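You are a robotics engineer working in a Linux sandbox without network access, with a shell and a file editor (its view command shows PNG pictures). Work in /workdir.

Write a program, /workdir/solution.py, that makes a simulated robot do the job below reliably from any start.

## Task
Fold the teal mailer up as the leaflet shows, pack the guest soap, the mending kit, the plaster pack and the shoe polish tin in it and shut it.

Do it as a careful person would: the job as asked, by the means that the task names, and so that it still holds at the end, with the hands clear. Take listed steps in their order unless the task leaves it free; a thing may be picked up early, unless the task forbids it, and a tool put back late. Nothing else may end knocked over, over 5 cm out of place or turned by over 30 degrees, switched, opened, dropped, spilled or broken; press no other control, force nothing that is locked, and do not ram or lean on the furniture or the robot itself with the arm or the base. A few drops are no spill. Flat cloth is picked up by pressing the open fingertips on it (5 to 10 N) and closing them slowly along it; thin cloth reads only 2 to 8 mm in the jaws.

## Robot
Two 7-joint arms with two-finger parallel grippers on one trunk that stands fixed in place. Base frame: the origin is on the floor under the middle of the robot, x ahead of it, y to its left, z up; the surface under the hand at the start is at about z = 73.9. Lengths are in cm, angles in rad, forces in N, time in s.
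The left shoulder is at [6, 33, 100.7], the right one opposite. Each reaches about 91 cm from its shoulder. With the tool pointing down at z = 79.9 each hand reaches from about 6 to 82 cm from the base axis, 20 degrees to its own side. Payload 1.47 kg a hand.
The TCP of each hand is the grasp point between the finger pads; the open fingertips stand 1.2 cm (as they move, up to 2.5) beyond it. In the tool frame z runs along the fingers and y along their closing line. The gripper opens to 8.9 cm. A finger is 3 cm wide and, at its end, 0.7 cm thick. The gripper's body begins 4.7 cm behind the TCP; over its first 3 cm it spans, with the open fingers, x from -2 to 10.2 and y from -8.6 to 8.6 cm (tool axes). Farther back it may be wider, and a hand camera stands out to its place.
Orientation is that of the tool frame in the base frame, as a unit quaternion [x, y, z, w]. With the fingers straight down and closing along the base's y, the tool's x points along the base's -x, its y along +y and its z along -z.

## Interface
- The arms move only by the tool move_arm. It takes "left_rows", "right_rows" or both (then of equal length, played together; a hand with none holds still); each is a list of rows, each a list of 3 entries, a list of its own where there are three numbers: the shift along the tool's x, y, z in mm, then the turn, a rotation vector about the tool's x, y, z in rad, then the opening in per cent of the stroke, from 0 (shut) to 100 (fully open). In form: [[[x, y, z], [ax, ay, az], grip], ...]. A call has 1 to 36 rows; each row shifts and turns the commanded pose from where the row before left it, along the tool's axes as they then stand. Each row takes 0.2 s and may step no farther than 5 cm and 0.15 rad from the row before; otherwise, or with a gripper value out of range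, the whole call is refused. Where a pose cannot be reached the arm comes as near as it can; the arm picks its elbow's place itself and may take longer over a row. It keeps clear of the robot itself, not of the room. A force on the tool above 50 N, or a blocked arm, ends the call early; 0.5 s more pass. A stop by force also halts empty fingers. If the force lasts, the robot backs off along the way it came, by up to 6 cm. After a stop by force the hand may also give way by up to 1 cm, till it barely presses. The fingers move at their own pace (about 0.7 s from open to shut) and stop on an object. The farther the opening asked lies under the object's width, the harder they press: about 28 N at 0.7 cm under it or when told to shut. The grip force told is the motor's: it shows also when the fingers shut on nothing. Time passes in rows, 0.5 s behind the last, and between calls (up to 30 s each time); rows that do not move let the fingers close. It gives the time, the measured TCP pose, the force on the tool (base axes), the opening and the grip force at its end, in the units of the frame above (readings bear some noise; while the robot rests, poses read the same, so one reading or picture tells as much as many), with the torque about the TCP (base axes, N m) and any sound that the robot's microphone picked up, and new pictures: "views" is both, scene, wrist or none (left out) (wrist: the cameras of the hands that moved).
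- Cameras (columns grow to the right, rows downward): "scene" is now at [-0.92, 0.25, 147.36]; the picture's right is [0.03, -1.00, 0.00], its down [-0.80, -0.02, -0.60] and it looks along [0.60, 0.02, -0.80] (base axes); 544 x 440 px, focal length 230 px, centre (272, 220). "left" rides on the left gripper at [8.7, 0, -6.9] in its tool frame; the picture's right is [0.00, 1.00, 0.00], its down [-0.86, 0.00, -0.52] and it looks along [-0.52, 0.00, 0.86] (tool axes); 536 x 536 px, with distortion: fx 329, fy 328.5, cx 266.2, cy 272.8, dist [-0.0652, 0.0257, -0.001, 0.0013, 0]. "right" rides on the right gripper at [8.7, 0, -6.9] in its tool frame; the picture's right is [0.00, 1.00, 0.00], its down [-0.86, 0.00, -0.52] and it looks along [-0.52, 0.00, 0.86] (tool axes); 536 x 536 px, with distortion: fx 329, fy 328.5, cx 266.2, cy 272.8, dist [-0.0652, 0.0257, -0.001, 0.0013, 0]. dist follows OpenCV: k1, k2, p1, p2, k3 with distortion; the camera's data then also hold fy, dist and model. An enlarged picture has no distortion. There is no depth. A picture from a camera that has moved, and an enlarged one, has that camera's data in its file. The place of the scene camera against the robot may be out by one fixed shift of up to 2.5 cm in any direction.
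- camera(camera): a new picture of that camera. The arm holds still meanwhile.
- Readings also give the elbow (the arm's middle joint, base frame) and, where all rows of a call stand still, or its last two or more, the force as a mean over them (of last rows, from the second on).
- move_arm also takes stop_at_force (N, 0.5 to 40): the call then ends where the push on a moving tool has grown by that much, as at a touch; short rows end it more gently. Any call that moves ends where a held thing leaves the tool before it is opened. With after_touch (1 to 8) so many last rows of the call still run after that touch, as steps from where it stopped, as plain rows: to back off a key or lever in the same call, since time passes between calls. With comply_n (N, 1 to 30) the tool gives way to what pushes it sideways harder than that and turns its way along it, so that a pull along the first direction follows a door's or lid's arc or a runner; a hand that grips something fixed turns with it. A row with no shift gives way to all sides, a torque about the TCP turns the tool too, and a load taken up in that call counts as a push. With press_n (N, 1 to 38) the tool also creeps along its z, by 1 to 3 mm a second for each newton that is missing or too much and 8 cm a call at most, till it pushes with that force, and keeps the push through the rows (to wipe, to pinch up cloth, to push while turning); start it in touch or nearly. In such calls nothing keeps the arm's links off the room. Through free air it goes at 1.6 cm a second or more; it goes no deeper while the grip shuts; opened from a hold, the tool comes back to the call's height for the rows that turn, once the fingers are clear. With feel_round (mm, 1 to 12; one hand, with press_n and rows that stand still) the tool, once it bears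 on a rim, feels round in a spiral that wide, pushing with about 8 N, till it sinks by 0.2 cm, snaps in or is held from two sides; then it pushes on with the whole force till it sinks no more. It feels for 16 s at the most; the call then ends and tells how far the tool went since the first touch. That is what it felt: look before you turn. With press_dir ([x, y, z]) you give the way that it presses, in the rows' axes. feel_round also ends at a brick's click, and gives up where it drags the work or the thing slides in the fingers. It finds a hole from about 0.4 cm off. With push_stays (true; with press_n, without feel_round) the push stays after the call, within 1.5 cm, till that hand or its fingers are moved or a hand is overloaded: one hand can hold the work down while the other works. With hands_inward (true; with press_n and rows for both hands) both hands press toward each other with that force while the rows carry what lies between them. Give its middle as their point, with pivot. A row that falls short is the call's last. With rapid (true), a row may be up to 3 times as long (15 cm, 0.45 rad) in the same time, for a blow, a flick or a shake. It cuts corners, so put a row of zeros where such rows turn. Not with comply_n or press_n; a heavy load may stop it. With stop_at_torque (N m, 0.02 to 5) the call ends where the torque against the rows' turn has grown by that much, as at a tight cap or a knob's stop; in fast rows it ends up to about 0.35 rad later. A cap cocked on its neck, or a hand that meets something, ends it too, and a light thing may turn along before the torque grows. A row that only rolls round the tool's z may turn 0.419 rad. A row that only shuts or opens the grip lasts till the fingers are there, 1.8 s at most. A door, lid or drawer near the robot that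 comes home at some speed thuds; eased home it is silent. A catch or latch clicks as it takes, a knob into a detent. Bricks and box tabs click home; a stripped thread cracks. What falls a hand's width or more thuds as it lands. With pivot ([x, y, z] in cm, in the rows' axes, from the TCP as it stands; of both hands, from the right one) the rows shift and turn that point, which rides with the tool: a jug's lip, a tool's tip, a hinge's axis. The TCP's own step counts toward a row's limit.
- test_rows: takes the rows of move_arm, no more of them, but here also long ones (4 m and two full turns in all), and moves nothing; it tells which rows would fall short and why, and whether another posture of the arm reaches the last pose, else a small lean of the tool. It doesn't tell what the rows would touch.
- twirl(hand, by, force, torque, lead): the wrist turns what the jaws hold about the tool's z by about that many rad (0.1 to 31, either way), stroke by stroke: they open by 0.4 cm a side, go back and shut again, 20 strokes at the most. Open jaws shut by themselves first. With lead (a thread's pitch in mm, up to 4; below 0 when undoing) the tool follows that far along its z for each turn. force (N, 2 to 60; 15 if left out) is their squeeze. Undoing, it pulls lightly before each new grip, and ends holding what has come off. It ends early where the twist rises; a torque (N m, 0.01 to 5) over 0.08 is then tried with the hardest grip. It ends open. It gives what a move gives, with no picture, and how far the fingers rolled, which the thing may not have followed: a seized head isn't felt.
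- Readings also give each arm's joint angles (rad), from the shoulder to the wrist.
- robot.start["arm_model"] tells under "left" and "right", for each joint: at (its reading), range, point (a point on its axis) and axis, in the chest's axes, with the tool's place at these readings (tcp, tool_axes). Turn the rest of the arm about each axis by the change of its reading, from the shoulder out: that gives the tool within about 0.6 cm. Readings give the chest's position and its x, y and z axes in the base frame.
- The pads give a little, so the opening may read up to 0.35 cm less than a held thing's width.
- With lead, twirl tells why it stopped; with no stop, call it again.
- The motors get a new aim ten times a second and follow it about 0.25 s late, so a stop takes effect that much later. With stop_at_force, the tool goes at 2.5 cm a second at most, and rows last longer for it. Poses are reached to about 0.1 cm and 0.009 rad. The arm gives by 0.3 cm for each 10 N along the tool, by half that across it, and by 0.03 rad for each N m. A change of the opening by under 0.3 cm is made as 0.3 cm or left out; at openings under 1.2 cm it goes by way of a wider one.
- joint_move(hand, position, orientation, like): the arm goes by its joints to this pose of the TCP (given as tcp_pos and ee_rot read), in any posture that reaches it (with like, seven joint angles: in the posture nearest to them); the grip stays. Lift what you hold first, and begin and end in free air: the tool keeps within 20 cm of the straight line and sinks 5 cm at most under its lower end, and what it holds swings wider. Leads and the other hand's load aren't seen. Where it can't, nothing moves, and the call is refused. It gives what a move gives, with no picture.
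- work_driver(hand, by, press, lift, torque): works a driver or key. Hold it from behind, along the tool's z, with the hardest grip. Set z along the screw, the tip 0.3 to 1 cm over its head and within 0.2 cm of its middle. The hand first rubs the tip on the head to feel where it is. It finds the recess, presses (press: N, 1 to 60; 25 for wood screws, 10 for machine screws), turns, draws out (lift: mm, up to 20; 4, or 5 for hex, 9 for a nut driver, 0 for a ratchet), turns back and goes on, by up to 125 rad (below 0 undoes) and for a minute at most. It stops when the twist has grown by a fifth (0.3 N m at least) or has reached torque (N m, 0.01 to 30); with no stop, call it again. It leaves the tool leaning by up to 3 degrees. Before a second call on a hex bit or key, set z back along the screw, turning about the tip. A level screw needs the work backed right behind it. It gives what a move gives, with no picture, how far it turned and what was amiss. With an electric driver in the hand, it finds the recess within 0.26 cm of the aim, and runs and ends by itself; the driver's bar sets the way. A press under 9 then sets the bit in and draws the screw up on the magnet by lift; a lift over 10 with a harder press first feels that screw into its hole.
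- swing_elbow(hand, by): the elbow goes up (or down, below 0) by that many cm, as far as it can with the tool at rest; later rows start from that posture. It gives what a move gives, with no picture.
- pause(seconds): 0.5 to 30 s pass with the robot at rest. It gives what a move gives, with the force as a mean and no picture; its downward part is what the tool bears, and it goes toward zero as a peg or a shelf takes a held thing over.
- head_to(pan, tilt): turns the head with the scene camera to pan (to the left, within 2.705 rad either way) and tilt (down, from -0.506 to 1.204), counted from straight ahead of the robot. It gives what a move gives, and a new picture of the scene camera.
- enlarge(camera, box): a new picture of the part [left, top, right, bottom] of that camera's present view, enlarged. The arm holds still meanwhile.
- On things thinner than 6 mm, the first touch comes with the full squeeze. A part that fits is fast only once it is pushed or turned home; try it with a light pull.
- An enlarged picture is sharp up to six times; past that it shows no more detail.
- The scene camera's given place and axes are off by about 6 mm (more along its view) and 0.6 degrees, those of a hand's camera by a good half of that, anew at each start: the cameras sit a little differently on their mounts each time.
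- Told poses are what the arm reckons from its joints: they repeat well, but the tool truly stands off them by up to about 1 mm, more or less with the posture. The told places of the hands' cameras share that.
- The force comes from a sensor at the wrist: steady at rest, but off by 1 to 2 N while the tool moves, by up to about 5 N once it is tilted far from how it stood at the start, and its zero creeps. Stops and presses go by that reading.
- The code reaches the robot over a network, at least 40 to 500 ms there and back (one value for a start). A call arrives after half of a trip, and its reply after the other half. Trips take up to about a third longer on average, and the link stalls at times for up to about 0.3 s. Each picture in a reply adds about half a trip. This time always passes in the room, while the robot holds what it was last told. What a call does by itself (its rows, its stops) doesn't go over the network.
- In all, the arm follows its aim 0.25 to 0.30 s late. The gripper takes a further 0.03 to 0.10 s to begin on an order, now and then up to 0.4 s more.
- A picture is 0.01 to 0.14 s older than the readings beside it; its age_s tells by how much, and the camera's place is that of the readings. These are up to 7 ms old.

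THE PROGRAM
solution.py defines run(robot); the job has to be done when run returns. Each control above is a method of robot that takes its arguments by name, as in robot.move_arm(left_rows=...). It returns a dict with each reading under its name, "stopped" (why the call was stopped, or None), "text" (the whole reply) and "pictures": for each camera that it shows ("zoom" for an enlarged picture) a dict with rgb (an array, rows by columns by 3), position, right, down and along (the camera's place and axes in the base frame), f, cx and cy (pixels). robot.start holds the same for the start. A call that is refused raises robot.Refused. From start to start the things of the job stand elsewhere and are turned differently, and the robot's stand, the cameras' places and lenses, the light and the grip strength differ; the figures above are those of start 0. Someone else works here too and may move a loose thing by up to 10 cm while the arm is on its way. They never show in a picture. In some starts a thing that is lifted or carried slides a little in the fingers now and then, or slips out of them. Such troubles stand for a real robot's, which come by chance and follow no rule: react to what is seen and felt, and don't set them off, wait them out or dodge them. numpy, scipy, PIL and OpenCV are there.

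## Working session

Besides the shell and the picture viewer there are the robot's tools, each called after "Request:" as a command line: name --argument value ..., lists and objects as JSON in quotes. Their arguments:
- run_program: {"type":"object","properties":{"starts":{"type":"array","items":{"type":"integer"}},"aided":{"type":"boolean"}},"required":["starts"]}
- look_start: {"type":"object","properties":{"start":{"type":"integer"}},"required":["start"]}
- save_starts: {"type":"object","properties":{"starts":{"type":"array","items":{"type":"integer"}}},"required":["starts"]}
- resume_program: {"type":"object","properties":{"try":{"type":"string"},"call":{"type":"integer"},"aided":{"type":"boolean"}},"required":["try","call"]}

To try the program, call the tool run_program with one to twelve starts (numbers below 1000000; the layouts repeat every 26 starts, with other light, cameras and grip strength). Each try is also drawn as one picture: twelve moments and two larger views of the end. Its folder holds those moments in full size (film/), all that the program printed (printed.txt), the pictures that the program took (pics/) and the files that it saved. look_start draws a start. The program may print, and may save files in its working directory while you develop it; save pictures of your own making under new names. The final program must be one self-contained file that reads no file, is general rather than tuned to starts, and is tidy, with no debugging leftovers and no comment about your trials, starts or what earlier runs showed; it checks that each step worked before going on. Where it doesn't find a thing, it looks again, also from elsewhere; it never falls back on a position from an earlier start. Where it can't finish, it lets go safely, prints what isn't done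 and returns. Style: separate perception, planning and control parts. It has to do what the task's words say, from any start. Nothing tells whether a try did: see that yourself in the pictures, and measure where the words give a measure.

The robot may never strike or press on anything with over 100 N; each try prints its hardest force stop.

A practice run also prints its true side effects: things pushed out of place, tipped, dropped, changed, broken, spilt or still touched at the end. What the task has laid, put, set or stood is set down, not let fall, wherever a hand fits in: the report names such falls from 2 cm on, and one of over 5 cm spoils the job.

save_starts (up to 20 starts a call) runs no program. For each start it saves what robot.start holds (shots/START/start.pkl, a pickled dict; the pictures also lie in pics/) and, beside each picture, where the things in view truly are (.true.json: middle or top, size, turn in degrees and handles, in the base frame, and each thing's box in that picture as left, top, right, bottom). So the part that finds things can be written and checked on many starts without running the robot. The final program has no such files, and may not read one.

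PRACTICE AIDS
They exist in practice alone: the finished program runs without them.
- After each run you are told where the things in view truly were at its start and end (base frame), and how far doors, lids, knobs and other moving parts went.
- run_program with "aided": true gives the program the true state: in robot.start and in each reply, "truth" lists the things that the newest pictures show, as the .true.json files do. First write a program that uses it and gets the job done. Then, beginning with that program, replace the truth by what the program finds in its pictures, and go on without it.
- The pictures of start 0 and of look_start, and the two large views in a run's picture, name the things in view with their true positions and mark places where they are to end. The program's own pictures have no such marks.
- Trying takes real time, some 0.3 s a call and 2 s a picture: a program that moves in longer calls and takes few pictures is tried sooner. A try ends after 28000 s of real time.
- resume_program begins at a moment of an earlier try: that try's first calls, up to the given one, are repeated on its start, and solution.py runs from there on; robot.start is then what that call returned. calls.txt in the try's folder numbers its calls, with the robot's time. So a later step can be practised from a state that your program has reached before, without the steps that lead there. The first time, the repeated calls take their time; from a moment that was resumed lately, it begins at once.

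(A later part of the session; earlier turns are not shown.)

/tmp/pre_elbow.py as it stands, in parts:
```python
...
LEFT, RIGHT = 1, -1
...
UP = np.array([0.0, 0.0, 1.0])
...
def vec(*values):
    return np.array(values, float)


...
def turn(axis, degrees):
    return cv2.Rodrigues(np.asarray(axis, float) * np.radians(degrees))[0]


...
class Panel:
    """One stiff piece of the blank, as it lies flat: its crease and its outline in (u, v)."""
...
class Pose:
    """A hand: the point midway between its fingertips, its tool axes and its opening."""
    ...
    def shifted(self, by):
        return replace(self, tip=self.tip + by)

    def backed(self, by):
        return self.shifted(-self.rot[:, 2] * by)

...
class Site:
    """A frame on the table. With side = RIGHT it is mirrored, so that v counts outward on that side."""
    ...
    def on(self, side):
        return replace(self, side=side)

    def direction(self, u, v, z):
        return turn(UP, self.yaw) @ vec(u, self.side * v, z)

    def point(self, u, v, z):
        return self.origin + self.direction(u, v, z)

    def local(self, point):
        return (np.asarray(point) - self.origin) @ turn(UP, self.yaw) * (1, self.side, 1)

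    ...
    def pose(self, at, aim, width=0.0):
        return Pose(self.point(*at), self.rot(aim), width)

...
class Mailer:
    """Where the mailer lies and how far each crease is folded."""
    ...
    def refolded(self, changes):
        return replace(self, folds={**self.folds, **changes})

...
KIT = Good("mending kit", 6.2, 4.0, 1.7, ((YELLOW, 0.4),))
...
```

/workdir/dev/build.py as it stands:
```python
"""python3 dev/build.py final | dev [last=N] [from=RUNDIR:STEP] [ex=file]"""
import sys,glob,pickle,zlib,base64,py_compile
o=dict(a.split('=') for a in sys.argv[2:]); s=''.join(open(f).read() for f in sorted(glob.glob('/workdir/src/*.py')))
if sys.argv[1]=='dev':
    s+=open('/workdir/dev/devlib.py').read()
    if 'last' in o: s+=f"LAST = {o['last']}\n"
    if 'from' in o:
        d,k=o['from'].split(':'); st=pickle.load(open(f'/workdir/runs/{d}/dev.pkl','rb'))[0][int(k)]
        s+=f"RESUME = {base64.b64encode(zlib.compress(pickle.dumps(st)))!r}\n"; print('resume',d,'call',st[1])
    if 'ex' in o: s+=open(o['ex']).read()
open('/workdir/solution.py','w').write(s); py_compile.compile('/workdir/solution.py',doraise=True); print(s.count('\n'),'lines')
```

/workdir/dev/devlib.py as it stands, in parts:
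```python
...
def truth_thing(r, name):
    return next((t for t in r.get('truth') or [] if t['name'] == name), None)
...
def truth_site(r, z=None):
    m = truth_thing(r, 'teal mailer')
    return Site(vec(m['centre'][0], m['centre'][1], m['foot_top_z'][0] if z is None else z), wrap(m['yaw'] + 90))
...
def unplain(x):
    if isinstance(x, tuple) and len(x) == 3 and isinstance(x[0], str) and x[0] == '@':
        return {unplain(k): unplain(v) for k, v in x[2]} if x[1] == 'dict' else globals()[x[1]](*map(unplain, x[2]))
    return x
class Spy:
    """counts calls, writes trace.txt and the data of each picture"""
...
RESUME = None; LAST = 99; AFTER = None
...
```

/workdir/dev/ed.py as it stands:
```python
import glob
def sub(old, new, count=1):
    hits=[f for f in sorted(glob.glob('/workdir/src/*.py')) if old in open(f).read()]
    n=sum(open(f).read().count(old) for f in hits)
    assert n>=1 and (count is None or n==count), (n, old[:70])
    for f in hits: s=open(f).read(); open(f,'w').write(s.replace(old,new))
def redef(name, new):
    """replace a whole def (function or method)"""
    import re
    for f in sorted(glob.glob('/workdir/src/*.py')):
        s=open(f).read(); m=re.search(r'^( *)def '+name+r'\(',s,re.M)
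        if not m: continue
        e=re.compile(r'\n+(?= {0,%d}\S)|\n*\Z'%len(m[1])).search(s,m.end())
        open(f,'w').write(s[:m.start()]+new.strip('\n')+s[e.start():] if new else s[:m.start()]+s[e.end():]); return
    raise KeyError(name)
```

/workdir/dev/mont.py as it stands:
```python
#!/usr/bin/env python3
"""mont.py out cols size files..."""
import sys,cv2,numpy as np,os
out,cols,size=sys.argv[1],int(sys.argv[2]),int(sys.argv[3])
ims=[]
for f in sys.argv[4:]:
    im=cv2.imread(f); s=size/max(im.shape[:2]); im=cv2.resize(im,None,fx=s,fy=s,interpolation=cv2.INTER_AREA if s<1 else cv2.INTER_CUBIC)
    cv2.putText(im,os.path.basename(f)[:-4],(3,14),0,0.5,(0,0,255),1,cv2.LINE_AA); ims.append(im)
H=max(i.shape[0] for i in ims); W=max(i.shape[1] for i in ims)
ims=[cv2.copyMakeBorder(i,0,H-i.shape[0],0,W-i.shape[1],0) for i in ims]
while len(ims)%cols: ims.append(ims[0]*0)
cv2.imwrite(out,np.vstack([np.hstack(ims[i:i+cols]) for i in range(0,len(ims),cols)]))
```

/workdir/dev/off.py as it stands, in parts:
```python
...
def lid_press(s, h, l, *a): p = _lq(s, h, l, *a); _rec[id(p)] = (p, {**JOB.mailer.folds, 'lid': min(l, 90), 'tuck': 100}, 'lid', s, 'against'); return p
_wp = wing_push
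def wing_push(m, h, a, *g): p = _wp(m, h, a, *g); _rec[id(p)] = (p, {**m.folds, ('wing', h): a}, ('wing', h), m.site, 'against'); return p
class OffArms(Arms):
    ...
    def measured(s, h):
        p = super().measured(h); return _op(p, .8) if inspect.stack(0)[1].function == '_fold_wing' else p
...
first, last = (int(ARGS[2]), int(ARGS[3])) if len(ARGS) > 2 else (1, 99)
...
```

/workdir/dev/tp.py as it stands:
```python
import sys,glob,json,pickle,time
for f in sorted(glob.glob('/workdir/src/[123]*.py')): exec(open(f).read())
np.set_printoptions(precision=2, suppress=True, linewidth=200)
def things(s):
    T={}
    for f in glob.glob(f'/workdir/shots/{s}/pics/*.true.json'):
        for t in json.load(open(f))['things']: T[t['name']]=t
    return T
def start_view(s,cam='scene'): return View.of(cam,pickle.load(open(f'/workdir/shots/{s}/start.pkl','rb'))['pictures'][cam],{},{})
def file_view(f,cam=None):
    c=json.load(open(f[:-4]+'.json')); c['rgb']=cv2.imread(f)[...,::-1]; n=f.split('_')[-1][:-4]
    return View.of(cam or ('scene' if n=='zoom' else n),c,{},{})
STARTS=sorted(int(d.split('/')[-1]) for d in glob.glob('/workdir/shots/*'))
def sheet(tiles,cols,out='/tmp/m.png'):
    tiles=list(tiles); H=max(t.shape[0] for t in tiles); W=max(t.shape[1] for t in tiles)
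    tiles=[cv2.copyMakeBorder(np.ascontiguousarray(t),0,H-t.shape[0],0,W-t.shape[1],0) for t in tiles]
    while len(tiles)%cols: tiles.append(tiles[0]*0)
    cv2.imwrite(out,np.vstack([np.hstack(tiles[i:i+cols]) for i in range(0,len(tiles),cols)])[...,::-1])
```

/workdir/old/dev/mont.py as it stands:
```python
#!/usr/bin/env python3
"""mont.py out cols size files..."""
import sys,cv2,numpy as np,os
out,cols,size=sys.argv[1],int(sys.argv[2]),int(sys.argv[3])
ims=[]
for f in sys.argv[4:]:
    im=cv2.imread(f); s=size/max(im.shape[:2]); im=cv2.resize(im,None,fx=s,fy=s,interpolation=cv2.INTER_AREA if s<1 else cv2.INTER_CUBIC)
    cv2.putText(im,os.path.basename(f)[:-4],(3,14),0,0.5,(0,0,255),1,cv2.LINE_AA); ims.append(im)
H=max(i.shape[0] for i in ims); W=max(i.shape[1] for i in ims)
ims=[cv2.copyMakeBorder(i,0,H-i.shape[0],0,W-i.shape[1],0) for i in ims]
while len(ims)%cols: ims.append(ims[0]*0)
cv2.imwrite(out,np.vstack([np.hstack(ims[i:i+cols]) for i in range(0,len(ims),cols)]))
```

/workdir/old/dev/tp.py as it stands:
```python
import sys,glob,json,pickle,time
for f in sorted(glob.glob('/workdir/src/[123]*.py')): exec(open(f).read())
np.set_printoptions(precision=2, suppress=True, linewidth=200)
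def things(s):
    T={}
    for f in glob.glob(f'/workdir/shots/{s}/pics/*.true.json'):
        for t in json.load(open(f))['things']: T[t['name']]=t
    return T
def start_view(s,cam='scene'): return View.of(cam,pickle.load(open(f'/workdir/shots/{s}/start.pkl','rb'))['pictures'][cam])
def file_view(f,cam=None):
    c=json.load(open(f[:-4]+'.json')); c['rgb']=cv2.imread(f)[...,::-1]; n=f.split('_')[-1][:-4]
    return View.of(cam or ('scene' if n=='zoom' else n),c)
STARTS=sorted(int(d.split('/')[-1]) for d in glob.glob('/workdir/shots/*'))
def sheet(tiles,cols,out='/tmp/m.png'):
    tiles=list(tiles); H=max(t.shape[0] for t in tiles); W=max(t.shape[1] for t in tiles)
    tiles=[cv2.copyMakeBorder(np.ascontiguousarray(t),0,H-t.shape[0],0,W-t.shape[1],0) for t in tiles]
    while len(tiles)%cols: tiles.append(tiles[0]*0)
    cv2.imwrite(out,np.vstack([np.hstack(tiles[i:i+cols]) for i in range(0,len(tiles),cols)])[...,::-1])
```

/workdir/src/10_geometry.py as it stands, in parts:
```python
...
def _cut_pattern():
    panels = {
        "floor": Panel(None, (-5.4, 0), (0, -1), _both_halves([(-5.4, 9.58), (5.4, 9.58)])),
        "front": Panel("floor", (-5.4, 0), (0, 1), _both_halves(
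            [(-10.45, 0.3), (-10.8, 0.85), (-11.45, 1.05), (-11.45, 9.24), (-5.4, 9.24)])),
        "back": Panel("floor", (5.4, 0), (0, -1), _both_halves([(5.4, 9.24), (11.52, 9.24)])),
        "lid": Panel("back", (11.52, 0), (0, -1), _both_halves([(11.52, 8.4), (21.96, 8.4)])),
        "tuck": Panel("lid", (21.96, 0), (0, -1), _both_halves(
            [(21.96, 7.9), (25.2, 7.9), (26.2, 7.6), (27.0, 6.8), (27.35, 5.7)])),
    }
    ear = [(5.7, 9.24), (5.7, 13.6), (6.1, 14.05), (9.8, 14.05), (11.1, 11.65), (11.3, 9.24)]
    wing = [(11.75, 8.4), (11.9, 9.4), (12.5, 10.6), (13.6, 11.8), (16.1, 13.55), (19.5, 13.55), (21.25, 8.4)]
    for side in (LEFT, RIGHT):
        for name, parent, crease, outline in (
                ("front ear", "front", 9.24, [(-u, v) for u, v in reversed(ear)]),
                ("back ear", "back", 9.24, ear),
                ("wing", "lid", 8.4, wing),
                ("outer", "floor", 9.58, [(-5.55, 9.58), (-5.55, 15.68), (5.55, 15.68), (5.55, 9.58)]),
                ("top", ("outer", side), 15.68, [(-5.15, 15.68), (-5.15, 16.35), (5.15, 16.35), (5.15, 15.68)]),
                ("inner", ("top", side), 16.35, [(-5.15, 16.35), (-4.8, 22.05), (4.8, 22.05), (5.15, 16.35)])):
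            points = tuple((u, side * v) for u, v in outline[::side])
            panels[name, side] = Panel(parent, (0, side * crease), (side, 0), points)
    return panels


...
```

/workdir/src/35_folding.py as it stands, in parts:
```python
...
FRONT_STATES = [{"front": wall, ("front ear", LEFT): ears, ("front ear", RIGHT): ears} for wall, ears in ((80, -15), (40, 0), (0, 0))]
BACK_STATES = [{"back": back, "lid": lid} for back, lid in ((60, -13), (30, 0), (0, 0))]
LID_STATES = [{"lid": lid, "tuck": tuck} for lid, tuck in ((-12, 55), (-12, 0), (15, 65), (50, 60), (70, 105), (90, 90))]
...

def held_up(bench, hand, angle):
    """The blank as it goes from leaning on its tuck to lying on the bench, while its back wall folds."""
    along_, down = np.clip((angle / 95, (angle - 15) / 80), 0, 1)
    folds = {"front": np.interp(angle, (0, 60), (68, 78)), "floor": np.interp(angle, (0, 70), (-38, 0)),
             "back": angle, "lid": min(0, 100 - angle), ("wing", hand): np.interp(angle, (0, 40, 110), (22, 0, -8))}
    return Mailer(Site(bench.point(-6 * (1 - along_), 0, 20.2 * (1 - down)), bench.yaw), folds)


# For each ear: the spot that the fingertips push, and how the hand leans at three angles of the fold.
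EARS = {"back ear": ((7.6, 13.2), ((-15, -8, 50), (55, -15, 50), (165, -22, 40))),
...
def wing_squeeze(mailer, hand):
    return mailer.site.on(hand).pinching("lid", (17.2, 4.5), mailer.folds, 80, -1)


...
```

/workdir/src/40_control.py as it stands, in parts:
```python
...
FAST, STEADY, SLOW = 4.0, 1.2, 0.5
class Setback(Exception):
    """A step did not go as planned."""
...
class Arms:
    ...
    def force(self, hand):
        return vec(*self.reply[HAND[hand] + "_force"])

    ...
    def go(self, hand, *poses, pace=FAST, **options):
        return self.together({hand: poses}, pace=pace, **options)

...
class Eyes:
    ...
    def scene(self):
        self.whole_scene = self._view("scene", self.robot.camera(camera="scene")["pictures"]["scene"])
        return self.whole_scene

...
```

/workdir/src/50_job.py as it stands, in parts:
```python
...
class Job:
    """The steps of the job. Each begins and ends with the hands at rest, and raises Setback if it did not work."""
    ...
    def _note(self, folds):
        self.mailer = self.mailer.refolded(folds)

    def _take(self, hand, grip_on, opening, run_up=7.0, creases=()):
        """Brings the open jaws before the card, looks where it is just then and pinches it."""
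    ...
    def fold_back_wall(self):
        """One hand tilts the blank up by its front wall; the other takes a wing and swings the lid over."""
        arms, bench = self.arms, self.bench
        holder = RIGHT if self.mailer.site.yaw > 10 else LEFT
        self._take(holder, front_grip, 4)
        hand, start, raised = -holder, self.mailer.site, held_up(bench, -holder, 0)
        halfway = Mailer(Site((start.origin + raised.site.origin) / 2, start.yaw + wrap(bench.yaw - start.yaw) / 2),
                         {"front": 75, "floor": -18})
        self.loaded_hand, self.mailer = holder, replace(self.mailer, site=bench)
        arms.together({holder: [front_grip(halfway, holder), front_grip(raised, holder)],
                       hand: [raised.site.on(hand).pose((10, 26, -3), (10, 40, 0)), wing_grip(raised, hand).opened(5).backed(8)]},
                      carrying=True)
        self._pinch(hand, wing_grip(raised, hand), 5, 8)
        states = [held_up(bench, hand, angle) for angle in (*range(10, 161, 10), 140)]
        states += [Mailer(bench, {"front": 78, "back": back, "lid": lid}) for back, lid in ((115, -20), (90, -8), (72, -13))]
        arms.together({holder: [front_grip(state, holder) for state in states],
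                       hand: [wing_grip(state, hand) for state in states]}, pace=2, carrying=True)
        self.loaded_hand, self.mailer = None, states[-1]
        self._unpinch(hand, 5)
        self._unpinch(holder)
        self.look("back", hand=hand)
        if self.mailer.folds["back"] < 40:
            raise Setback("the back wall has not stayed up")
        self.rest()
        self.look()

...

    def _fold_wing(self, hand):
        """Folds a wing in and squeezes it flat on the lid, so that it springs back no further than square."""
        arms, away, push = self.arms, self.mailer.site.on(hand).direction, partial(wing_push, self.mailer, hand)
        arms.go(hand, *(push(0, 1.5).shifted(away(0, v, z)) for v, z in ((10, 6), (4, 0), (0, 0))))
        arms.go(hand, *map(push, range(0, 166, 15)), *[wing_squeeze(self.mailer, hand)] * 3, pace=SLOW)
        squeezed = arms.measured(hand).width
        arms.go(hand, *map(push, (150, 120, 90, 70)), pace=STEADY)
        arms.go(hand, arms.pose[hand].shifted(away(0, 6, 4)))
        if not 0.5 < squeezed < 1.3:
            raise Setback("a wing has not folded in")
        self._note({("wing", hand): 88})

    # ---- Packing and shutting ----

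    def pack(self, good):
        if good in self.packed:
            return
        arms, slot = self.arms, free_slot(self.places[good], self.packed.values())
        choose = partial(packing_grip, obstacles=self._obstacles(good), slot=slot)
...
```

View /tmp/m.png

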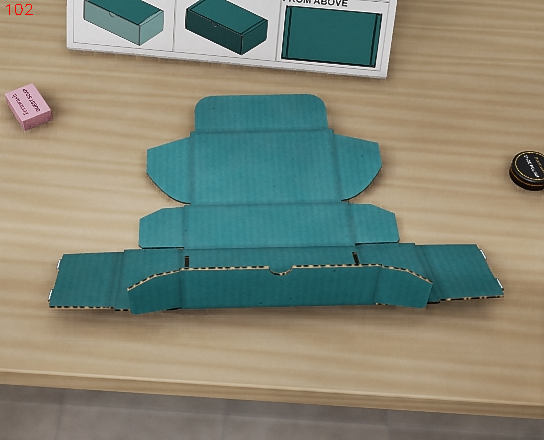

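```bash
cd /workdir && grep -E "^(260|261|262|263) s8" runs/050_start38/trace.txt | awk -F' ## ' '{print substr($1,1,80), $2, $4}'; grep -E "s8 move _fold_wing" runs/050_start38/trace.txt | sed -n 5,6p | awk -F' ## ' '{print substr($1,1,80), $2, $4}'; echo; for f in runs/04[789]_*/trace.txt; do grep -E "s8 move _fold_wing" $f | awk 'NR%4==1||NR%4==2' | awk '{print (NR%2? "": $6" "$7), $8}' | sed -E 's/,7[0-9]\.[0-9]\]/]/' | tr '\n' ' '; echo $f | sed -E 's/.*start([0-9]+).*/\1/'; done | head -14
```

```text
260 s8 move fold_tuck_and_wings:1829 t581 lF-2,0,1w0.28 rF0,0,0w0.00 M[51.6,0.3, [-0.8,0.5,1.1,2.2,1.5,0.7,-0.1][56.73,5.52,93.7]g19 [-0.8,-0.2,1.0,2.4,0.5,0.9,-0.1][44.32,-21.99,88.89]g16 [0.04,-0.05,0.01] [-0.13,0.02,-0.08]
261 s8 move _fold_wing:1847 t587 lF-2,0,1w0.28 rF-1,0,0w5.00 M[51.6,0.3,74.7]y0t [-0.8,0.5,1.1,2.2,1.5,0.7,-0.1][56.73,5.53,93.69]g19 [-0.7,1.1,0.9,1.7,0.7,1.0,-2.0][63.5,-14.3,85.52]g0 [0.04,-0.04,0.0] [-0.0,-0.04,-0.14]
262 s8 move _fold_wing:1848 t595 lF0,8,3w0.32 rF-2,-8,0w3.20 M[52.5,1.1,74.8]y1t [-0.8,0.5,1.1,2.2,1.5,0.7,-0.1][57.18,6.33,93.83]g20 [-0.8,1.0,1.0,1.9,0.8,0.8,-2.1][58.2,-7.21,86.43]g12 [0.49,0.76,0.14] [-0.04,-0.63,-0.39]
263 s8 move _fold_wing:1850 t598 lF-2,1,1w0.28 rF0,0,0w5.04 M[51.5,0.5,74.8]y-1t [-0.8,0.5,1.1,2.2,1.5,0.7,-0.1][56.7,5.58,93.74]g19 [-0.9,1.0,1.0,1.9,0.8,0.9,-2.1][57.63,-11.68,86.76]g0 [0.01,0.01,0.05] [-0.11,0.11,-0.13]
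291 s8 move _fold_wing:1847 t664 lF-2,0,1w0.32 rF0,0,0w5.00 M[51.7,0.4,74.8]y-1t [-0.8,0.6,1.2,2.2,1.4,0.6,-0.1][56.92,5.47,93.71]g19 [-0.7,1.1,0.9,1.7,0.8,1.0,-2.0][63.31,-14.42,85.54]g0 [0.02,-0.08,0.02] [-0.0,-0.01,-0.12]
292 s8 move _fold_wing:1848 t672 lF0,2,1w0.28 rF-2,-1,0w0.84 M[51.8,0.5,74.8]y-1 [-0.8,0.6,1.2,2.2,1.4,0.6,-0.1][57.02,5.59,93.73]g19 [-0.7,1.0,1.0,1.9,0.9,0.8,-2.1][58.17,-6.7,86.72]g22 [0.12,0.04,0.04] [-0.03,-0.06,-0.1]

 M[51.4,0.0]y-3t0 lF4,2,0w0.29 rF-3,-3,3w0.81 M[51.4,0.2]y-2t3  M[51.3,0.1]y-3t0 lF-1,10,-3w3.12 rF2,-10,3w0.33 M[51.6,-0.8]y-3t1 1
 M[52.0,-0.3]y-2t0 lF5,2,0w0.28 rF-4,-3,2w0.81 M[52.2,-0.1]y-1t0  M[52.1,-0.3]y-2t0 lF-1,2,0w0.85 rF2,-2,-1w0.28 M[52.1,-0.4]y-2t0 15
 M[51.6,-0.1]y-2t0 lF3,1,0w0.27 rF-3,-2,1w0.82 M[51.9,0.0]y-1t0  M[51.6,-0.1]y-2t0 lF-4,4,2w0.82 rF3,-3,1w0.27 M[51.8,-0.2]y-2t0 16
 M[52.4,-0.1]y-2t0 lF0,2,4w0.28 rF-2,-3,0w0.84 M[52.5,0.1]y-2t0  M[52.3,0.1]y-2t0 lF-4,2,4w0.84 rF3,-2,0w0.32 M[52.5,0.0]y-3t1 18
 M[52.3,0.1]y-2t0 lF1,3,1w0.29 rF-4,-4,1w0.84 M[52.5,0.2]y-1t0  M[52.1,0.2]y-2t0 lF-4,4,3w0.81 rF2,-3,1w0.29 M[52.3,0.1]y-2t2 19
 M[49.1,-0.2]y-1t0 lF2,2,0w0.29 rF-5,-2,3w0.79 M[49.1,-0.1]y0t0  M[49.2,-0.2]y-1t0 lF-3,2,0w0.84 rF0,-2,1w0.29 M[49.1,-0.2]y-2t0 21
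 M[48.8,0.2]y-1t0 lF2,2,0w0.28 rF-1,-3,4w0.85 M[48.8,0.4]y-1t0  M[48.7,0.2]y-1t0 lF-3,3,3w0.85 rF4,-2,4w0.28 M[48.5,0.2]y-2t2 8
 M[54.3,-13.5]y-4t0 lF0,2,1w0.28 rF-4,-2,0w0.81 M[54.4,-13.6]y-3t0  M[54.2,-13.5]y-4t0 lF-3,2,1w0.85 rF-1,-1,3w0.28 M[54.2,-13.6]y-4t2 9
 M[48.4,0.4]y1t0 lF4,3,-1w0.27 rF-4,-3,2w0.86 M[48.6,0.6]y2t0  M[48.7,0.5]y1t0 lF-2,2,-1w0.82 rF2,-1,0w0.27 M[48.6,0.4]y0t0 22
 M[52.4,-0.1]y-3t0 lF0,1,0w0.29 rF-2,-1,1w0.80 M[52.5,0.0]y-3t0  M[52.3,-0.1]y-3t0 lF-5,3,1w0.84 rF2,-1,3w0.32 M[52.5,-0.1]y-4t1 23
25
 M[52.0,0.2]y1t0 lF0,2,0w0.27 rF0,-1,2w0.84 M[52.0,0.3]y2t0  M[51.7,0.3]y1t0 lF-5,4,3w0.84 rF5,-2,1w0.27 M[51.8,0.2]y1t1 27
 M[54.0,-0.3]y-2t0 lF2,2,0w0.28 rF-1,-2,1w0.80 M[54.1,-0.3]y-2t0  M[53.8,-0.4]y-2t0 lF-4,4,3w0.84 rF4,-1,2w0.28 M[54.0,-0.5]y-3t1 28
 M[51.1,-0.3]y-2t0 lF4,2,0w0.28 rF-2,0,0w0.80 M[51.3,-0.2]y-2t0  M[51.2,-0.2]y-2t0 lF-1,2,0w0.88 rF3,0,0w0.28 M[51.3,-0.2]y-3t0 30
```

```bash
cd /workdir && cat > solution.py <<'E'
def run(robot):
    r = robot.start
    print(r['right_gripper_width'], r['right_force'], [(t['name'][12:], t['now']) for t in r.get('truth') or [] if 'now' in t and 'wing' in t['name']])
    robot.camera(camera='right'); robot.camera(camera='left'); robot.enlarge(camera='scene', box=[210, 170, 334, 270])
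E
```

```text
(no output)
```

Request:
resume_program --try "050_start38" --call 262 --aided true

```text
start 38: the program ran to its end; ended at 597 s after 3 calls; force stops 0; side effects: guest mailer lid is still touched; guest mailer flap is still touched; guest mailer right dust is still touched; picture: runs/051_start38/film.png
truly, at the start (base frame, cm): teal mailer middle [58.1, 2.8, 74.7], turned -101.0 degrees; guest soap middle [50.7, 27.0, 75.5], turned -25.0 degrees; teal mailer inside top [58.5, 2.7, 74.9], turned -101.0 degrees; mending kit middle [63.1, 29.6, 75.4], turned 6.0 degrees; plaster pack middle [75.3, -42.8, 75.4], turned -57.0 degrees; shoe polish tin middle [71.5, -27.2, 75.4], turned 129.0 degrees; teal mailer left front ear middle [52.2, 15.8, 74.7], turned to -0.0 degrees (shut 90.0, open 0.0); teal mailer front wall middle [49.8, 4.4, 74.7], turned to 0.0 degrees (shut 90.0, open 0.0); teal mailer right front ear middle [47.7, -7.0, 74.7], turned to -0.0 degrees (shut 90.0, open 0.0); teal mailer left outer wall middle [60.5, 15.2, 74.7], turned to -0.0 degrees (shut 90.0, open 0.0); teal mailer left wall top middle [61.2, 18.5, 74.7], turned to 0.0 degrees (shut 90.0, open 0.0); teal mailer left inner wall middle [61.9, 21.8, 74.7], turned to 0.0 degrees (shut 90.0, open 0.0); teal mailer right inner wall middle [54.3, -16.2, 74.7], turned to 0.0 degrees (shut 90.0, open 0.0); teal mailer right wall top middle [54.9, -12.9, 74.7], turned to 0.0 degrees (shut 90.0, open 0.0); teal mailer right outer wall middle [55.6, -9.6, 74.7], turned to -0.0 degrees (shut 90.0, open 0.0); teal mailer left back ear middle [68.5, 12.5, 74.7], turned to 0.0 degrees (shut 90.0, open 0.0)
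truly, at the end (base frame, cm): teal mailer middle [52.5, 1.1, 74.8], turned -89.0 degrees; guest soap middle [50.7, 35.8, 75.5], turned -25.0 degrees; teal mailer inside top [52.9, 1.1, 75.0], turned -89.0 degrees; mending kit middle [64.2, 32.4, 75.4], turned 6.0 degrees; plaster pack middle [75.3, -42.8, 75.4], turned -57.0 degrees; shoe polish tin middle [71.5, -27.2, 75.4], turned 129.0 degrees; teal mailer right lid wing middle [56.8, -6.8, 86.6], turned to 102.3 degrees (shut 90.0, open 0.0); teal mailer tuck flap middle [57.8, 1.1, 93.2], turned to 55.3 degrees (shut 90.0, open 0.0); teal mailer right wall top middle [52.5, -8.2, 80.9], turned to 92.9 degrees (shut 90.0, open 0.0); teal mailer lid middle [58.8, 1.2, 86.2], turned to -11.3 degrees (shut 90.0, open 0.0); teal mailer right back ear middle [55.6, -8.1, 77.8], turned to 89.5 degrees (shut 90.0, open 0.0); teal mailer left lid wing middle [58.7, 11.9, 86.2], turned to -0.8 degrees (shut 90.0, open 0.0); teal mailer right inner wall middle [52.6, -7.8, 77.9], turned to 86.5 degrees (shut 90.0, open 0.0); teal mailer right outer wall middle [52.6, -8.5, 77.9], turned to 89.6 degrees (shut 90.0, open 0.0); teal mailer back wall middle [57.8, 1.2, 78.0], turned to 89.7 degrees (shut 90.0, open 0.0); teal mailer left wall top middle [52.2, 10.3, 81.0], turned to 90.6 degrees (shut 90.0, open 0.0)
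truly, parts that move: teal mailer left front ear turns from 90 (shut) to 0 (open) degrees: -0 at the start, -24.3 to 171.2 on the way, 89.5 at the end; teal mailer front wall turns from 90 (shut) to 0 (open) degrees: 0 at the start, 0 to 146 on the way, 90 at the end; teal mailer right front ear turns from 90 (shut) to 0 (open) degrees: -0 at the start, -24.3 to 172 on the way, 89.5 at the end; teal mailer left outer wall turns from 90 (shut) to 0 (open) degrees: -0 at the start, -0 to 90.6 on the way, 89.5 at the end; teal mailer left wall top turns from 90 (shut) to 0 (open) degrees: 0 at the start, 0 to 95 on the way, 90.6 at the end; teal mailer left inner wall turns from 90 (shut) to 0 (open) degrees: 0 at the start, 0 to 109.9 on the way, 88.7 at the end; teal mailer right inner wall turns from 90 (shut) to 0 (open) degrees: 0 at the start, 0 to 110 on the way, 86.5 at the end; teal mailer right wall top turns from 90 (shut) to 0 (open) degrees: 0 at the start, 0 to 98 on the way, 92.9 at the end
3.2 [-2.5, -8.1, -0.2] [('right lid wing', 101.2), ('left lid wing', -0.8)]
```

```bash
cd /workdir && ls runs/051_start38/pics/*.png | tail -4; python3 dev/mont.py /tmp/m.png 3 536 $(ls runs/051_start38/pics/*.png | tail -3)
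```

```text
runs/051_start38/pics/309_right.png
runs/051_start38/pics/310_left.png
runs/051_start38/pics/311_zoom.png
```

View /tmp/m.png

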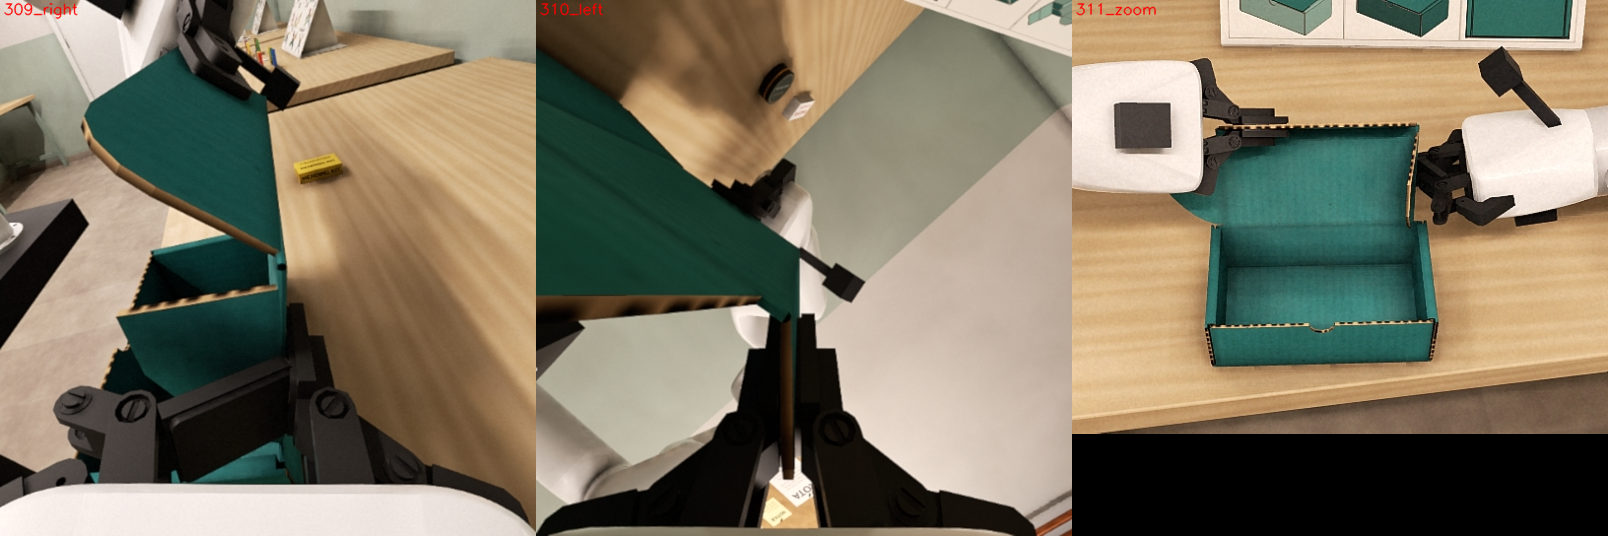

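```bash
cd /workdir; cat > /tmp/e.py <<'E'
exec(open('/workdir/dev/ed.py').read())
redef('wing_push','''
def wing_push(mailer, hand, opening, angle, gap=0.0):
    """One finger folds the wing in; if the jaws are open, the other comes round behind the lid."""
    frames, squeeze = mailer.refolded({("wing", hand): angle}).frames(), wing_squeeze(mailer, hand)
    (rot, shift), inward = frames["wing", hand], frames["lid"][0][:, 2]
    pad = rot @ vec(17.2, 12.3 * hand, -gap) + shift - inward * np.interp(angle, (0, 37, 80, 100), (1.3, 0.65, 0.65, 0))
    width = min(opening, (pad - squeeze.tip) @ inward + 1.1) if angle > 95 else opening
    return Pose(pad - inward * width / 2, squeeze.rot, width)
''')
redef('_fold_wing','''
    def _fold_wing(self, hand):
        """Folds a wing in and squeezes it flat on the lid, so that it springs back no further than square.

        A single finger gives way when it is pushed on its back, so the shut jaws break the crease first.
        """
        arms, away = self.arms, self.mailer.site.on(hand).direction
        bend, push = (partial(wing_push, self.mailer, hand, opening) for opening in (0.0, 5.0))
        arms.go(hand, *(bend(0, 1.5).shifted(away(0, v, z)) for v, z in ((10, 6), (4, 0), (0, 0))))
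        arms.go(hand, *map(bend, (*range(0, 141, 14), 110, 85, 60)), push(60), pace=SLOW)
        arms.go(hand, *map(push, range(75, 166, 15)), *[wing_squeeze(self.mailer, hand)] * 3, pace=SLOW)
        squeezed = arms.measured(hand).width
        arms.go(hand, *map(push, (150, 120, 90, 70)), pace=STEADY)
        arms.go(hand, arms.pose[hand].shifted(away(0, 6, 4)))
        if not 0.5 < squeezed < 1.3:
            raise Setback("a wing has not folded in")
        self._note({("wing", hand): 88})
''')
sub('"floor": Panel(None, (-5.4, 0), (0, -1),','"floor": Panel(None, (5.4, 0), (0, 1),')
redef('held_up','''
def held_up(bench, hand, angle):
    """The blank as it goes from leaning on its tuck to lying on the bench, while its back wall folds."""
    tilt, u, z = (np.interp(angle, span, (first, 0)) for span, first in (((0, 70), 38), ((0, 95), -6), ((15, 95), 20.2)))
    folds = {"front": np.interp(angle, (0, 60), (68, 78)), "floor": tilt, "back": angle, "lid": min(0, 100 - angle),
             ("wing", hand): np.interp(angle, (0, 40, 110), (22, 0, -8))}
    back_crease = vec(u - 5.4, 0, z) + turn((0, 1, 0), tilt)[:, 0] * 10.8
    return Mailer(Site(bench.point(*back_crease - (5.4, 0, 0)), bench.yaw), folds)
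''')
sub('{"front": 75, "floor": -18}','{"front": 75, "floor": 18}')
sub('''BACK_STATES = [{"back": back, "lid": lid} for back, lid in ((60, -13), (30, 0), (0, 0))]''',
    '''BACK_STATES = [{"floor": floor, "back": back, "lid": lid}
               for floor, back, lid in ((0, 60, -13), (0, 30, 0), (25, 25, 0), (0, 0, 0))]''')
E
python3 /tmp/e.py; python3 dev/off.py 38 0 3 3; python3 dev/off.py 38 0 8 8; python3 dev/off.py 47 0 8 8
cat > ex/drag.py <<'E'
def run(robot):
    global SPY
    SPY = spy = Spy(robot); job = spy.job = Job(spy)
    first, spy.n, st = _pickle.loads(_zlib.decompress(_b64.b64decode(RESUME))); st = unplain(st)
    vars(job).update(st['job']); vars(job.eyes).update(st['eyes']); job.eyes.scene(); arms = job.arms
    print('packed', {g.name: s for g, s in job.packed.items()})
    def where(t):
        site = truth_site(spy.last); k = truth_thing(spy.last, KIT.name); p = site.local(vec(*k['centre']))
        print(t, site.origin, site.yaw, p, k['yaw'], arms.force(LEFT), site.local(arms.measured(LEFT).tip)); return site, p
    for holder, d in ((0, (0.6, -1.2)), (1, (0, -1.5))):
        if holder: job._take(RIGHT, side_grip, 3, 9)
        site, p = where('before')
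        top = site.pose((p[0], p[1] - 1, 2.0), (-8, 0, -180))
        arms.go(LEFT, *([site.pose((-3, 27, 10), (-8, 0, -180))] if not holder else []), top.backed(7), top.backed(1))
        arms.go(LEFT, top.shifted(-UP * .6), pace=.1, stop_at_force=6); where('touch')
        arms.go(LEFT, arms.pose[LEFT].shifted(site.direction(*d, 0)), pace=.15); where('dragged')
        arms.go(LEFT, arms.pose[LEFT].backed(7)); where('up')
E
python3 dev/build.py dev from=050_start33:11 ex=ex/drag.py
```

```text
bench [52.  0. 74.] 0.0
3 folding the back wall 8s
64s
bench [52.  0. 74.] 0.0
8 folding the tuck and the wings 8s
  _fold_wing 553  r.link/wingR:-0.1@7 r.body/wingR:-0.1@10
  _fold_wing 554  r.body/wingR:-0.1@6 r.link/wingR:0.0@7
  _fold_wing 556  r.body/wingR:-0.1@1
  _fold_wing 553  l.link/wingL:-0.1@7 l.body/wingL:-0.1@10
  _fold_wing 554  l.body/wingL:-0.1@6 l.link/wingL:0.0@7
  _fold_wing 556  l.body/wingL:-0.1@1
151s
bench [54.  0. 74.] 0.0
8 folding the tuck and the wings 8s
  _fold_wing 553  r.link/wingR:-0.1@7 r.body/wingR:-0.1@10
  _fold_wing 554  r.body/wingR:-0.1@6 r.link/wingR:0.0@7
  _fold_wing 556  r.body/wingR:-0.1@1
  _fold_wing 553  l.link/wingL:-0.1@7 l.body/wingL:-0.1@10
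  _fold_wing 554  l.body/wingL:-0.1@6 l.link/wingL:0.0@7
  _fold_wing 556  l.body/wingL:-0.1@1
151s
resume 050_start33 call 313
2060 lines
```

```bash
cd /workdir && sed -i 's/def wing_push(m, h, a, \*g): p = _wp(m, h, a, \*g)/def wing_push(m, h, o, a, *g): p = _wp(m, h, o, a, *g)/' dev/off.py && python3 dev/off.py 38 0 8 8
```

```text
bench [52.  0. 74.] 0.0
8 folding the tuck and the wings 8s
  _fold_wing 554  r.link/wingR:0.0@7 r.body/wingR:0.2@7
  _fold_wing 554  l.link/wingL:0.0@7 l.body/wingL:0.2@7
151s
```

Request:
resume_program --try "050_start33" --call 313 --aided true

```text
start 33: the program crashed; ended at 695 s after 14 calls; force stops 0; side effects: guest mailer front is still touched; guest mailer right dust is still touched; guest mailer right side is still touched; guest mailer right inner is still touched; gp mending was dropped, not set down; mending kit was let fall 9 cm into its place; picture: runs/052_start33/film.png
truly, at the start (base frame, cm): teal mailer middle [50.7, -9.6, 73.6], turned -90.0 degrees; guest soap middle [47.6, 25.0, 74.4], turned 42.0 degrees; teal mailer inside top [51.1, -9.6, 73.8], turned -90.0 degrees; mending kit middle [58.0, 16.9, 74.3], turned 170.0 degrees; plaster pack middle [48.4, -39.7, 74.3], turned -169.0 degrees; shoe polish tin middle [61.1, -34.3, 74.3], turned 23.0 degrees; teal mailer right inner wall middle [50.6, -29.0, 73.6], turned to 0.0 degrees (shut 90.0, open 0.0); teal mailer right wall top middle [50.6, -25.6, 73.6], turned to 0.0 degrees (shut 90.0, open 0.0); teal mailer right back ear middle [58.9, -21.3, 73.6], turned to 0.0 degrees (shut 90.0, open 0.0); teal mailer right outer wall middle [50.6, -22.3, 73.6], turned to -0.0 degrees (shut 90.0, open 0.0); teal mailer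 right lid wing middle [67.4, -20.4, 73.6], turned to 0.0 degrees (shut 90.0, open 0.0); teal mailer left inner wall middle [50.7, 9.8, 73.6], turned to 0.0 degrees (shut 90.0, open 0.0); teal mailer left wall top middle [50.7, 6.4, 73.6], turned to 0.0 degrees (shut 90.0, open 0.0); teal mailer left front ear middle [42.4, 2.0, 73.6], turned to -0.0 degrees (shut 90.0, open 0.0); teal mailer left outer wall middle [50.7, 3.0, 73.6], turned to -0.0 degrees (shut 90.0, open 0.0); teal mailer right front ear middle [42.3, -21.2, 73.6], turned to -0.0 degrees (shut 90.0, open 0.0)
truly, at the end (base frame, cm): teal mailer middle [51.4, 0.0, 75.2], turned -91.0 degrees; guest soap middle [54.4, 4.1, 75.4], turned -92.0 degrees; teal mailer inside top [51.8, 0.0, 75.2], turned -91.0 degrees; mending kit middle [49.2, 5.4, 76.9], turned 90.0 degrees; plaster pack middle [48.4, -39.7, 74.3], turned -169.0 degrees; shoe polish tin middle [61.1, -34.3, 74.3], turned 23.0 degrees; teal mailer right front ear middle [49.1, -9.2, 78.8], turned to 89.5 degrees (shut 90.0, open 0.0); teal mailer right inner wall middle [52.1, -8.9, 78.2], turned to 90.0 degrees (shut 90.0, open 0.0); teal mailer right outer wall middle [52.1, -9.6, 78.1], turned to 89.7 degrees (shut 90.0, open 0.0); teal mailer right wall top middle [53.0, -9.3, 81.0], turned to 90.5 degrees (shut 90.0, open 0.0); teal mailer right back ear middle [55.0, -9.3, 77.1], turned to 89.5 degrees (shut 90.0, open 0.0); teal mailer front wall middle [47.1, 0.1, 79.6], turned to 90.1 degrees (shut 90.0, open 0.0); teal mailer right lid wing middle [56.1, -8.4, 84.8], turned to 93.2 degrees (shut 90.0, open 0.0); teal mailer left front ear middle [49.6, 9.3, 78.8], turned to 89.5 degrees (shut 90.0, open 0.0); teal mailer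 left wall top middle [53.4, 9.3, 81.0], turned to 92.0 degrees (shut 90.0, open 0.0); teal mailer left inner wall middle [52.5, 8.9, 78.1], turned to 87.3 degrees (shut 90.0, open 0.0)
truly, parts that move: teal mailer right inner wall turns from 90 (shut) to 0 (open) degrees: 0 at the start, 0 to 109 on the way, 90 at the end; teal mailer right wall top turns from 90 (shut) to 0 (open) degrees: 0 at the start, 0 to 98.2 on the way, 90.5 at the end; teal mailer right back ear turns from 90 (shut) to 0 (open) degrees: 0 at the start, -1 to 160.3 on the way, 89.5 at the end; teal mailer right outer wall turns from 90 (shut) to 0 (open) degrees: -0 at the start, -0 to 90.4 on the way, 89.7 at the end; teal mailer right lid wing turns from 90 (shut) to 0 (open) degrees: 0 at the start, -5.6 to 172 on the way, 93.2 at the end; teal mailer left inner wall turns from 90 (shut) to 0 (open) degrees: 0 at the start, 0 to 107.4 on the way, 87.3 at the end; teal mailer left wall top turns from 90 (shut) to 0 (open) degrees: 0 at the start, 0 to 98 on the way, 92 at the end; teal mailer left front ear turns from 90 (shut) to 0 (open) degrees: -0 at the start, -27.2 to 172 on the way, 89.5 at the end
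packed {'guest soap': array([2.8, 4.3, 0.3]), 'mending kit': array([-3.1,  5.4,  0.3])}
before [51.1  0.1 73.5] -2.0 [-2.8  5.2  1.1] 90.0 [ 0.  -0.1  0.3] [-2.  44.1 22.2]
touch [51.1  0.1 73.5] -2.0 [-2.8  5.2  1.1] 90.0 [ 0.3 -0.4  0. ] [-3.   4.1  2.2]
dragged [51.1  0.1 73.5] -2.0 [-2.8  5.2  1.1] 90.0 [ 0.1 -0.1  0.2] [-2.4  3.   2.2]
up [51.1  0.1 73.5] -2.0 [-2.8  5.2  1.1] 90.0 [ 0.1 -0.3  0.2] [-3.4  3.   9.1]
Traceback (most recent call last):
  File "solution.py", line 2054, in run
    if holder: job._take(RIGHT, side_grip, 3, 9)
               ~~~~~~~~~^^^^^^^^^^^^^^^^^^^^^^^^
  File "solution.py", line 1516, in _take
    self._confirm_place()
    ~~~~~~~~~~~~~~~~~~~^^
  File "solution.py", line 1484, in _confirm_place
    raise Setback("the mailer has been moved")
<run_path>.Setback: the mailer has been moved
```

```bash
cd /workdir && python3 - <<'E'
s=open('ex/drag.py').read()
s=s[:s.index('    for holder')]+'''    for i, (n, d, lean) in enumerate(((5, (0.6, -1.2), -8), (12, (0, -1.5), -8), (3, (0, -1.5), -8))):
        site, p = where('before')
        top = site.pose((p[0] + 1.0, p[1] - .5, 2.0), (lean, 0, -180))
        arms.go(LEFT, *([site.pose((-3, 27, 10), (-8, 0, -180))] if not i else []), top.backed(7), top.backed(1))
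        arms.go(LEFT, top.shifted(-UP * .6), pace=.1, stop_at_force=4)
        arms.go(LEFT, arms.pose[LEFT].shifted(-UP * .03 * n), pace=.1); where('touch')
        arms.go(LEFT, arms.pose[LEFT].shifted(site.direction(*d, 0)), pace=.15); where('dragged')
        arms.go(LEFT, arms.pose[LEFT].backed(7))
'''
open('ex/drag.py','w').write(s)
E
python3 dev/build.py dev from=050_start33:11 ex=ex/drag.py
```

```text
resume 050_start33 call 313
2060 lines
```

Request:
resume_program --try "050_start33" --call 313 --aided true

```text
start 33: the program ran to its end; ended at 702 s after 16 calls; force stops 0; side effects: gp mending was dropped, not set down; mending kit was let fall 9 cm into its place; picture: runs/053_start33/film.png
truly, at the start (base frame, cm): teal mailer middle [50.7, -9.6, 73.6], turned -90.0 degrees; guest soap middle [47.6, 25.0, 74.4], turned 42.0 degrees; teal mailer inside top [51.1, -9.6, 73.8], turned -90.0 degrees; mending kit middle [58.0, 16.9, 74.3], turned 170.0 degrees; plaster pack middle [48.4, -39.7, 74.3], turned -169.0 degrees; shoe polish tin middle [61.1, -34.3, 74.3], turned 23.0 degrees; teal mailer right inner wall middle [50.6, -29.0, 73.6], turned to 0.0 degrees (shut 90.0, open 0.0); teal mailer right wall top middle [50.6, -25.6, 73.6], turned to 0.0 degrees (shut 90.0, open 0.0); teal mailer right back ear middle [58.9, -21.3, 73.6], turned to 0.0 degrees (shut 90.0, open 0.0); teal mailer right outer wall middle [50.6, -22.3, 73.6], turned to -0.0 degrees (shut 90.0, open 0.0); teal mailer right lid wing middle [67.4, -20.4, 73.6], turned to 0.0 degrees (shut 90.0, open 0.0); teal mailer left inner wall middle [50.7, 9.8, 73.6], turned to 0.0 degrees (shut 90.0, open 0.0); teal mailer left wall top middle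 [50.7, 6.4, 73.6], turned to 0.0 degrees (shut 90.0, open 0.0); teal mailer left front ear middle [42.4, 2.0, 73.6], turned to -0.0 degrees (shut 90.0, open 0.0); teal mailer left outer wall middle [50.7, 3.0, 73.6], turned to -0.0 degrees (shut 90.0, open 0.0); teal mailer right front ear middle [42.3, -21.2, 73.6], turned to -0.0 degrees (shut 90.0, open 0.0)
truly, at the end (base frame, cm): teal mailer middle [51.5, -1.4, 73.6], turned -91.0 degrees; guest soap middle [54.3, 2.6, 74.7], turned -92.0 degrees; teal mailer inside top [51.9, -1.4, 73.8], turned -91.0 degrees; plaster pack middle [48.4, -39.7, 74.3], turned -169.0 degrees; shoe polish tin middle [61.1, -34.3, 74.3], turned 23.0 degrees; teal mailer left wall top middle [51.8, 7.9, 79.7], turned to 92.0 degrees (shut 90.0, open 0.0); teal mailer front wall middle [46.1, -1.3, 76.7], turned to 90.0 degrees (shut 90.0, open 0.0); teal mailer left inner wall middle [51.8, 7.5, 76.7], turned to 87.3 degrees (shut 90.0, open 0.0); teal mailer lid middle [58.2, -1.6, 84.8], turned to -14.4 degrees (shut 90.0, open 0.0); teal mailer tuck flap middle [57.6, -1.6, 91.8], turned to 58.3 degrees (shut 90.0, open 0.0); teal mailer back wall middle [56.9, -1.5, 76.7], turned to 90.2 degrees (shut 90.0, open 0.0); teal mailer right wall top middle [51.3, -10.7, 79.7], turned to 90.5 degrees (shut 90.0, open 0.0); teal mailer right lid wing middle [55.8, -9.9, 85.4], turned to 90.6 degrees (shut 90.0, open 0.0); teal mailer right inner wall middle [51.3, -10.3, 76.7], turned to 88.9 degrees (shut 90.0, open 0.0)
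truly, parts that move: teal mailer right inner wall turns from 90 (shut) to 0 (open) degrees: 0 at the start, 0 to 88.9 on the way, 88.9 at the end; teal mailer right wall top turns from 90 (shut) to 0 (open) degrees: 0 at the start, 0 to 90.5 on the way, 90.5 at the end; teal mailer right back ear turns from 90 (shut) to 0 (open) degrees: 0 at the start, 0 to 0 on the way, 0 at the end; teal mailer right outer wall turns from 90 (shut) to 0 (open) degrees: -0 at the start, -0 to -0 on the way, -0 at the end; teal mailer right lid wing turns from 90 (shut) to 0 (open) degrees: 0 at the start, 0 to 90.7 on the way, 90.6 at the end; teal mailer left inner wall turns from 90 (shut) to 0 (open) degrees: 0 at the start, 0 to 87.3 on the way, 87.3 at the end; teal mailer left wall top turns from 90 (shut) to 0 (open) degrees: 0 at the start, 0 to 92 on the way, 92 at the end; teal mailer left front ear turns from 90 (shut) to 0 (open) degrees: -0 at the start, -0 to -0 on the way, -0 at the end
packed {'guest soap': array([2.8, 4.3, 0.3]), 'mending kit': array([-3.1,  5.4,  0.3])}
before [51.1  0.1 73.5] -2.0 [-2.8  5.2  1.1] 90.0 [ 0.  -0.1  0.3] [-2.  44.1 22.2]
touch [51.1  0.1 73.5] -2.0 [-2.8  5.2  1.1] 90.0 [-0.2  0.2  2.5] [-2.   4.6  2.2]
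dragged [51.3 -0.2 73.5] -2.0 [-2.8  5.3  1.1] 90.0 [-0.8  1.4  3.3] [-1.6  3.8  2.2]
before [51.3 -0.2 73.5] -2.0 [-2.8  5.2  1.1] 90.0 [ 0.2 -0.5  0.3] [-2.6  3.8  8.9]
touch [51.3 -0.2 73.5] -2.0 [-2.8  5.2  1.1] 90.0 [-2.5  2.4  8.7] [-1.8  4.7  2.2]
dragged [51.5 -1.  73.5] -2.0 [-2.9  5.2  1.1] 90.0 [0.1 3.8 9.3] [-2.   4.1  2.2]
before [51.5 -1.  73.5] -2.0 [-2.9  5.2  1.1] 90.0 [0.3 0.  0.1] [-3.   4.   8.8]
touch [51.5 -1.  73.5] -2.0 [-2.9  5.2  1.1] 90.0 [-0.2  0.   2.3] [-1.9  4.7  2.2]
dragged [51.5 -1.4 73.5] -1.0 [-2.7  5.3  1.1] 90.0 [-0.2  1.8  4.1] [-1.8  3.8  2.2]
```

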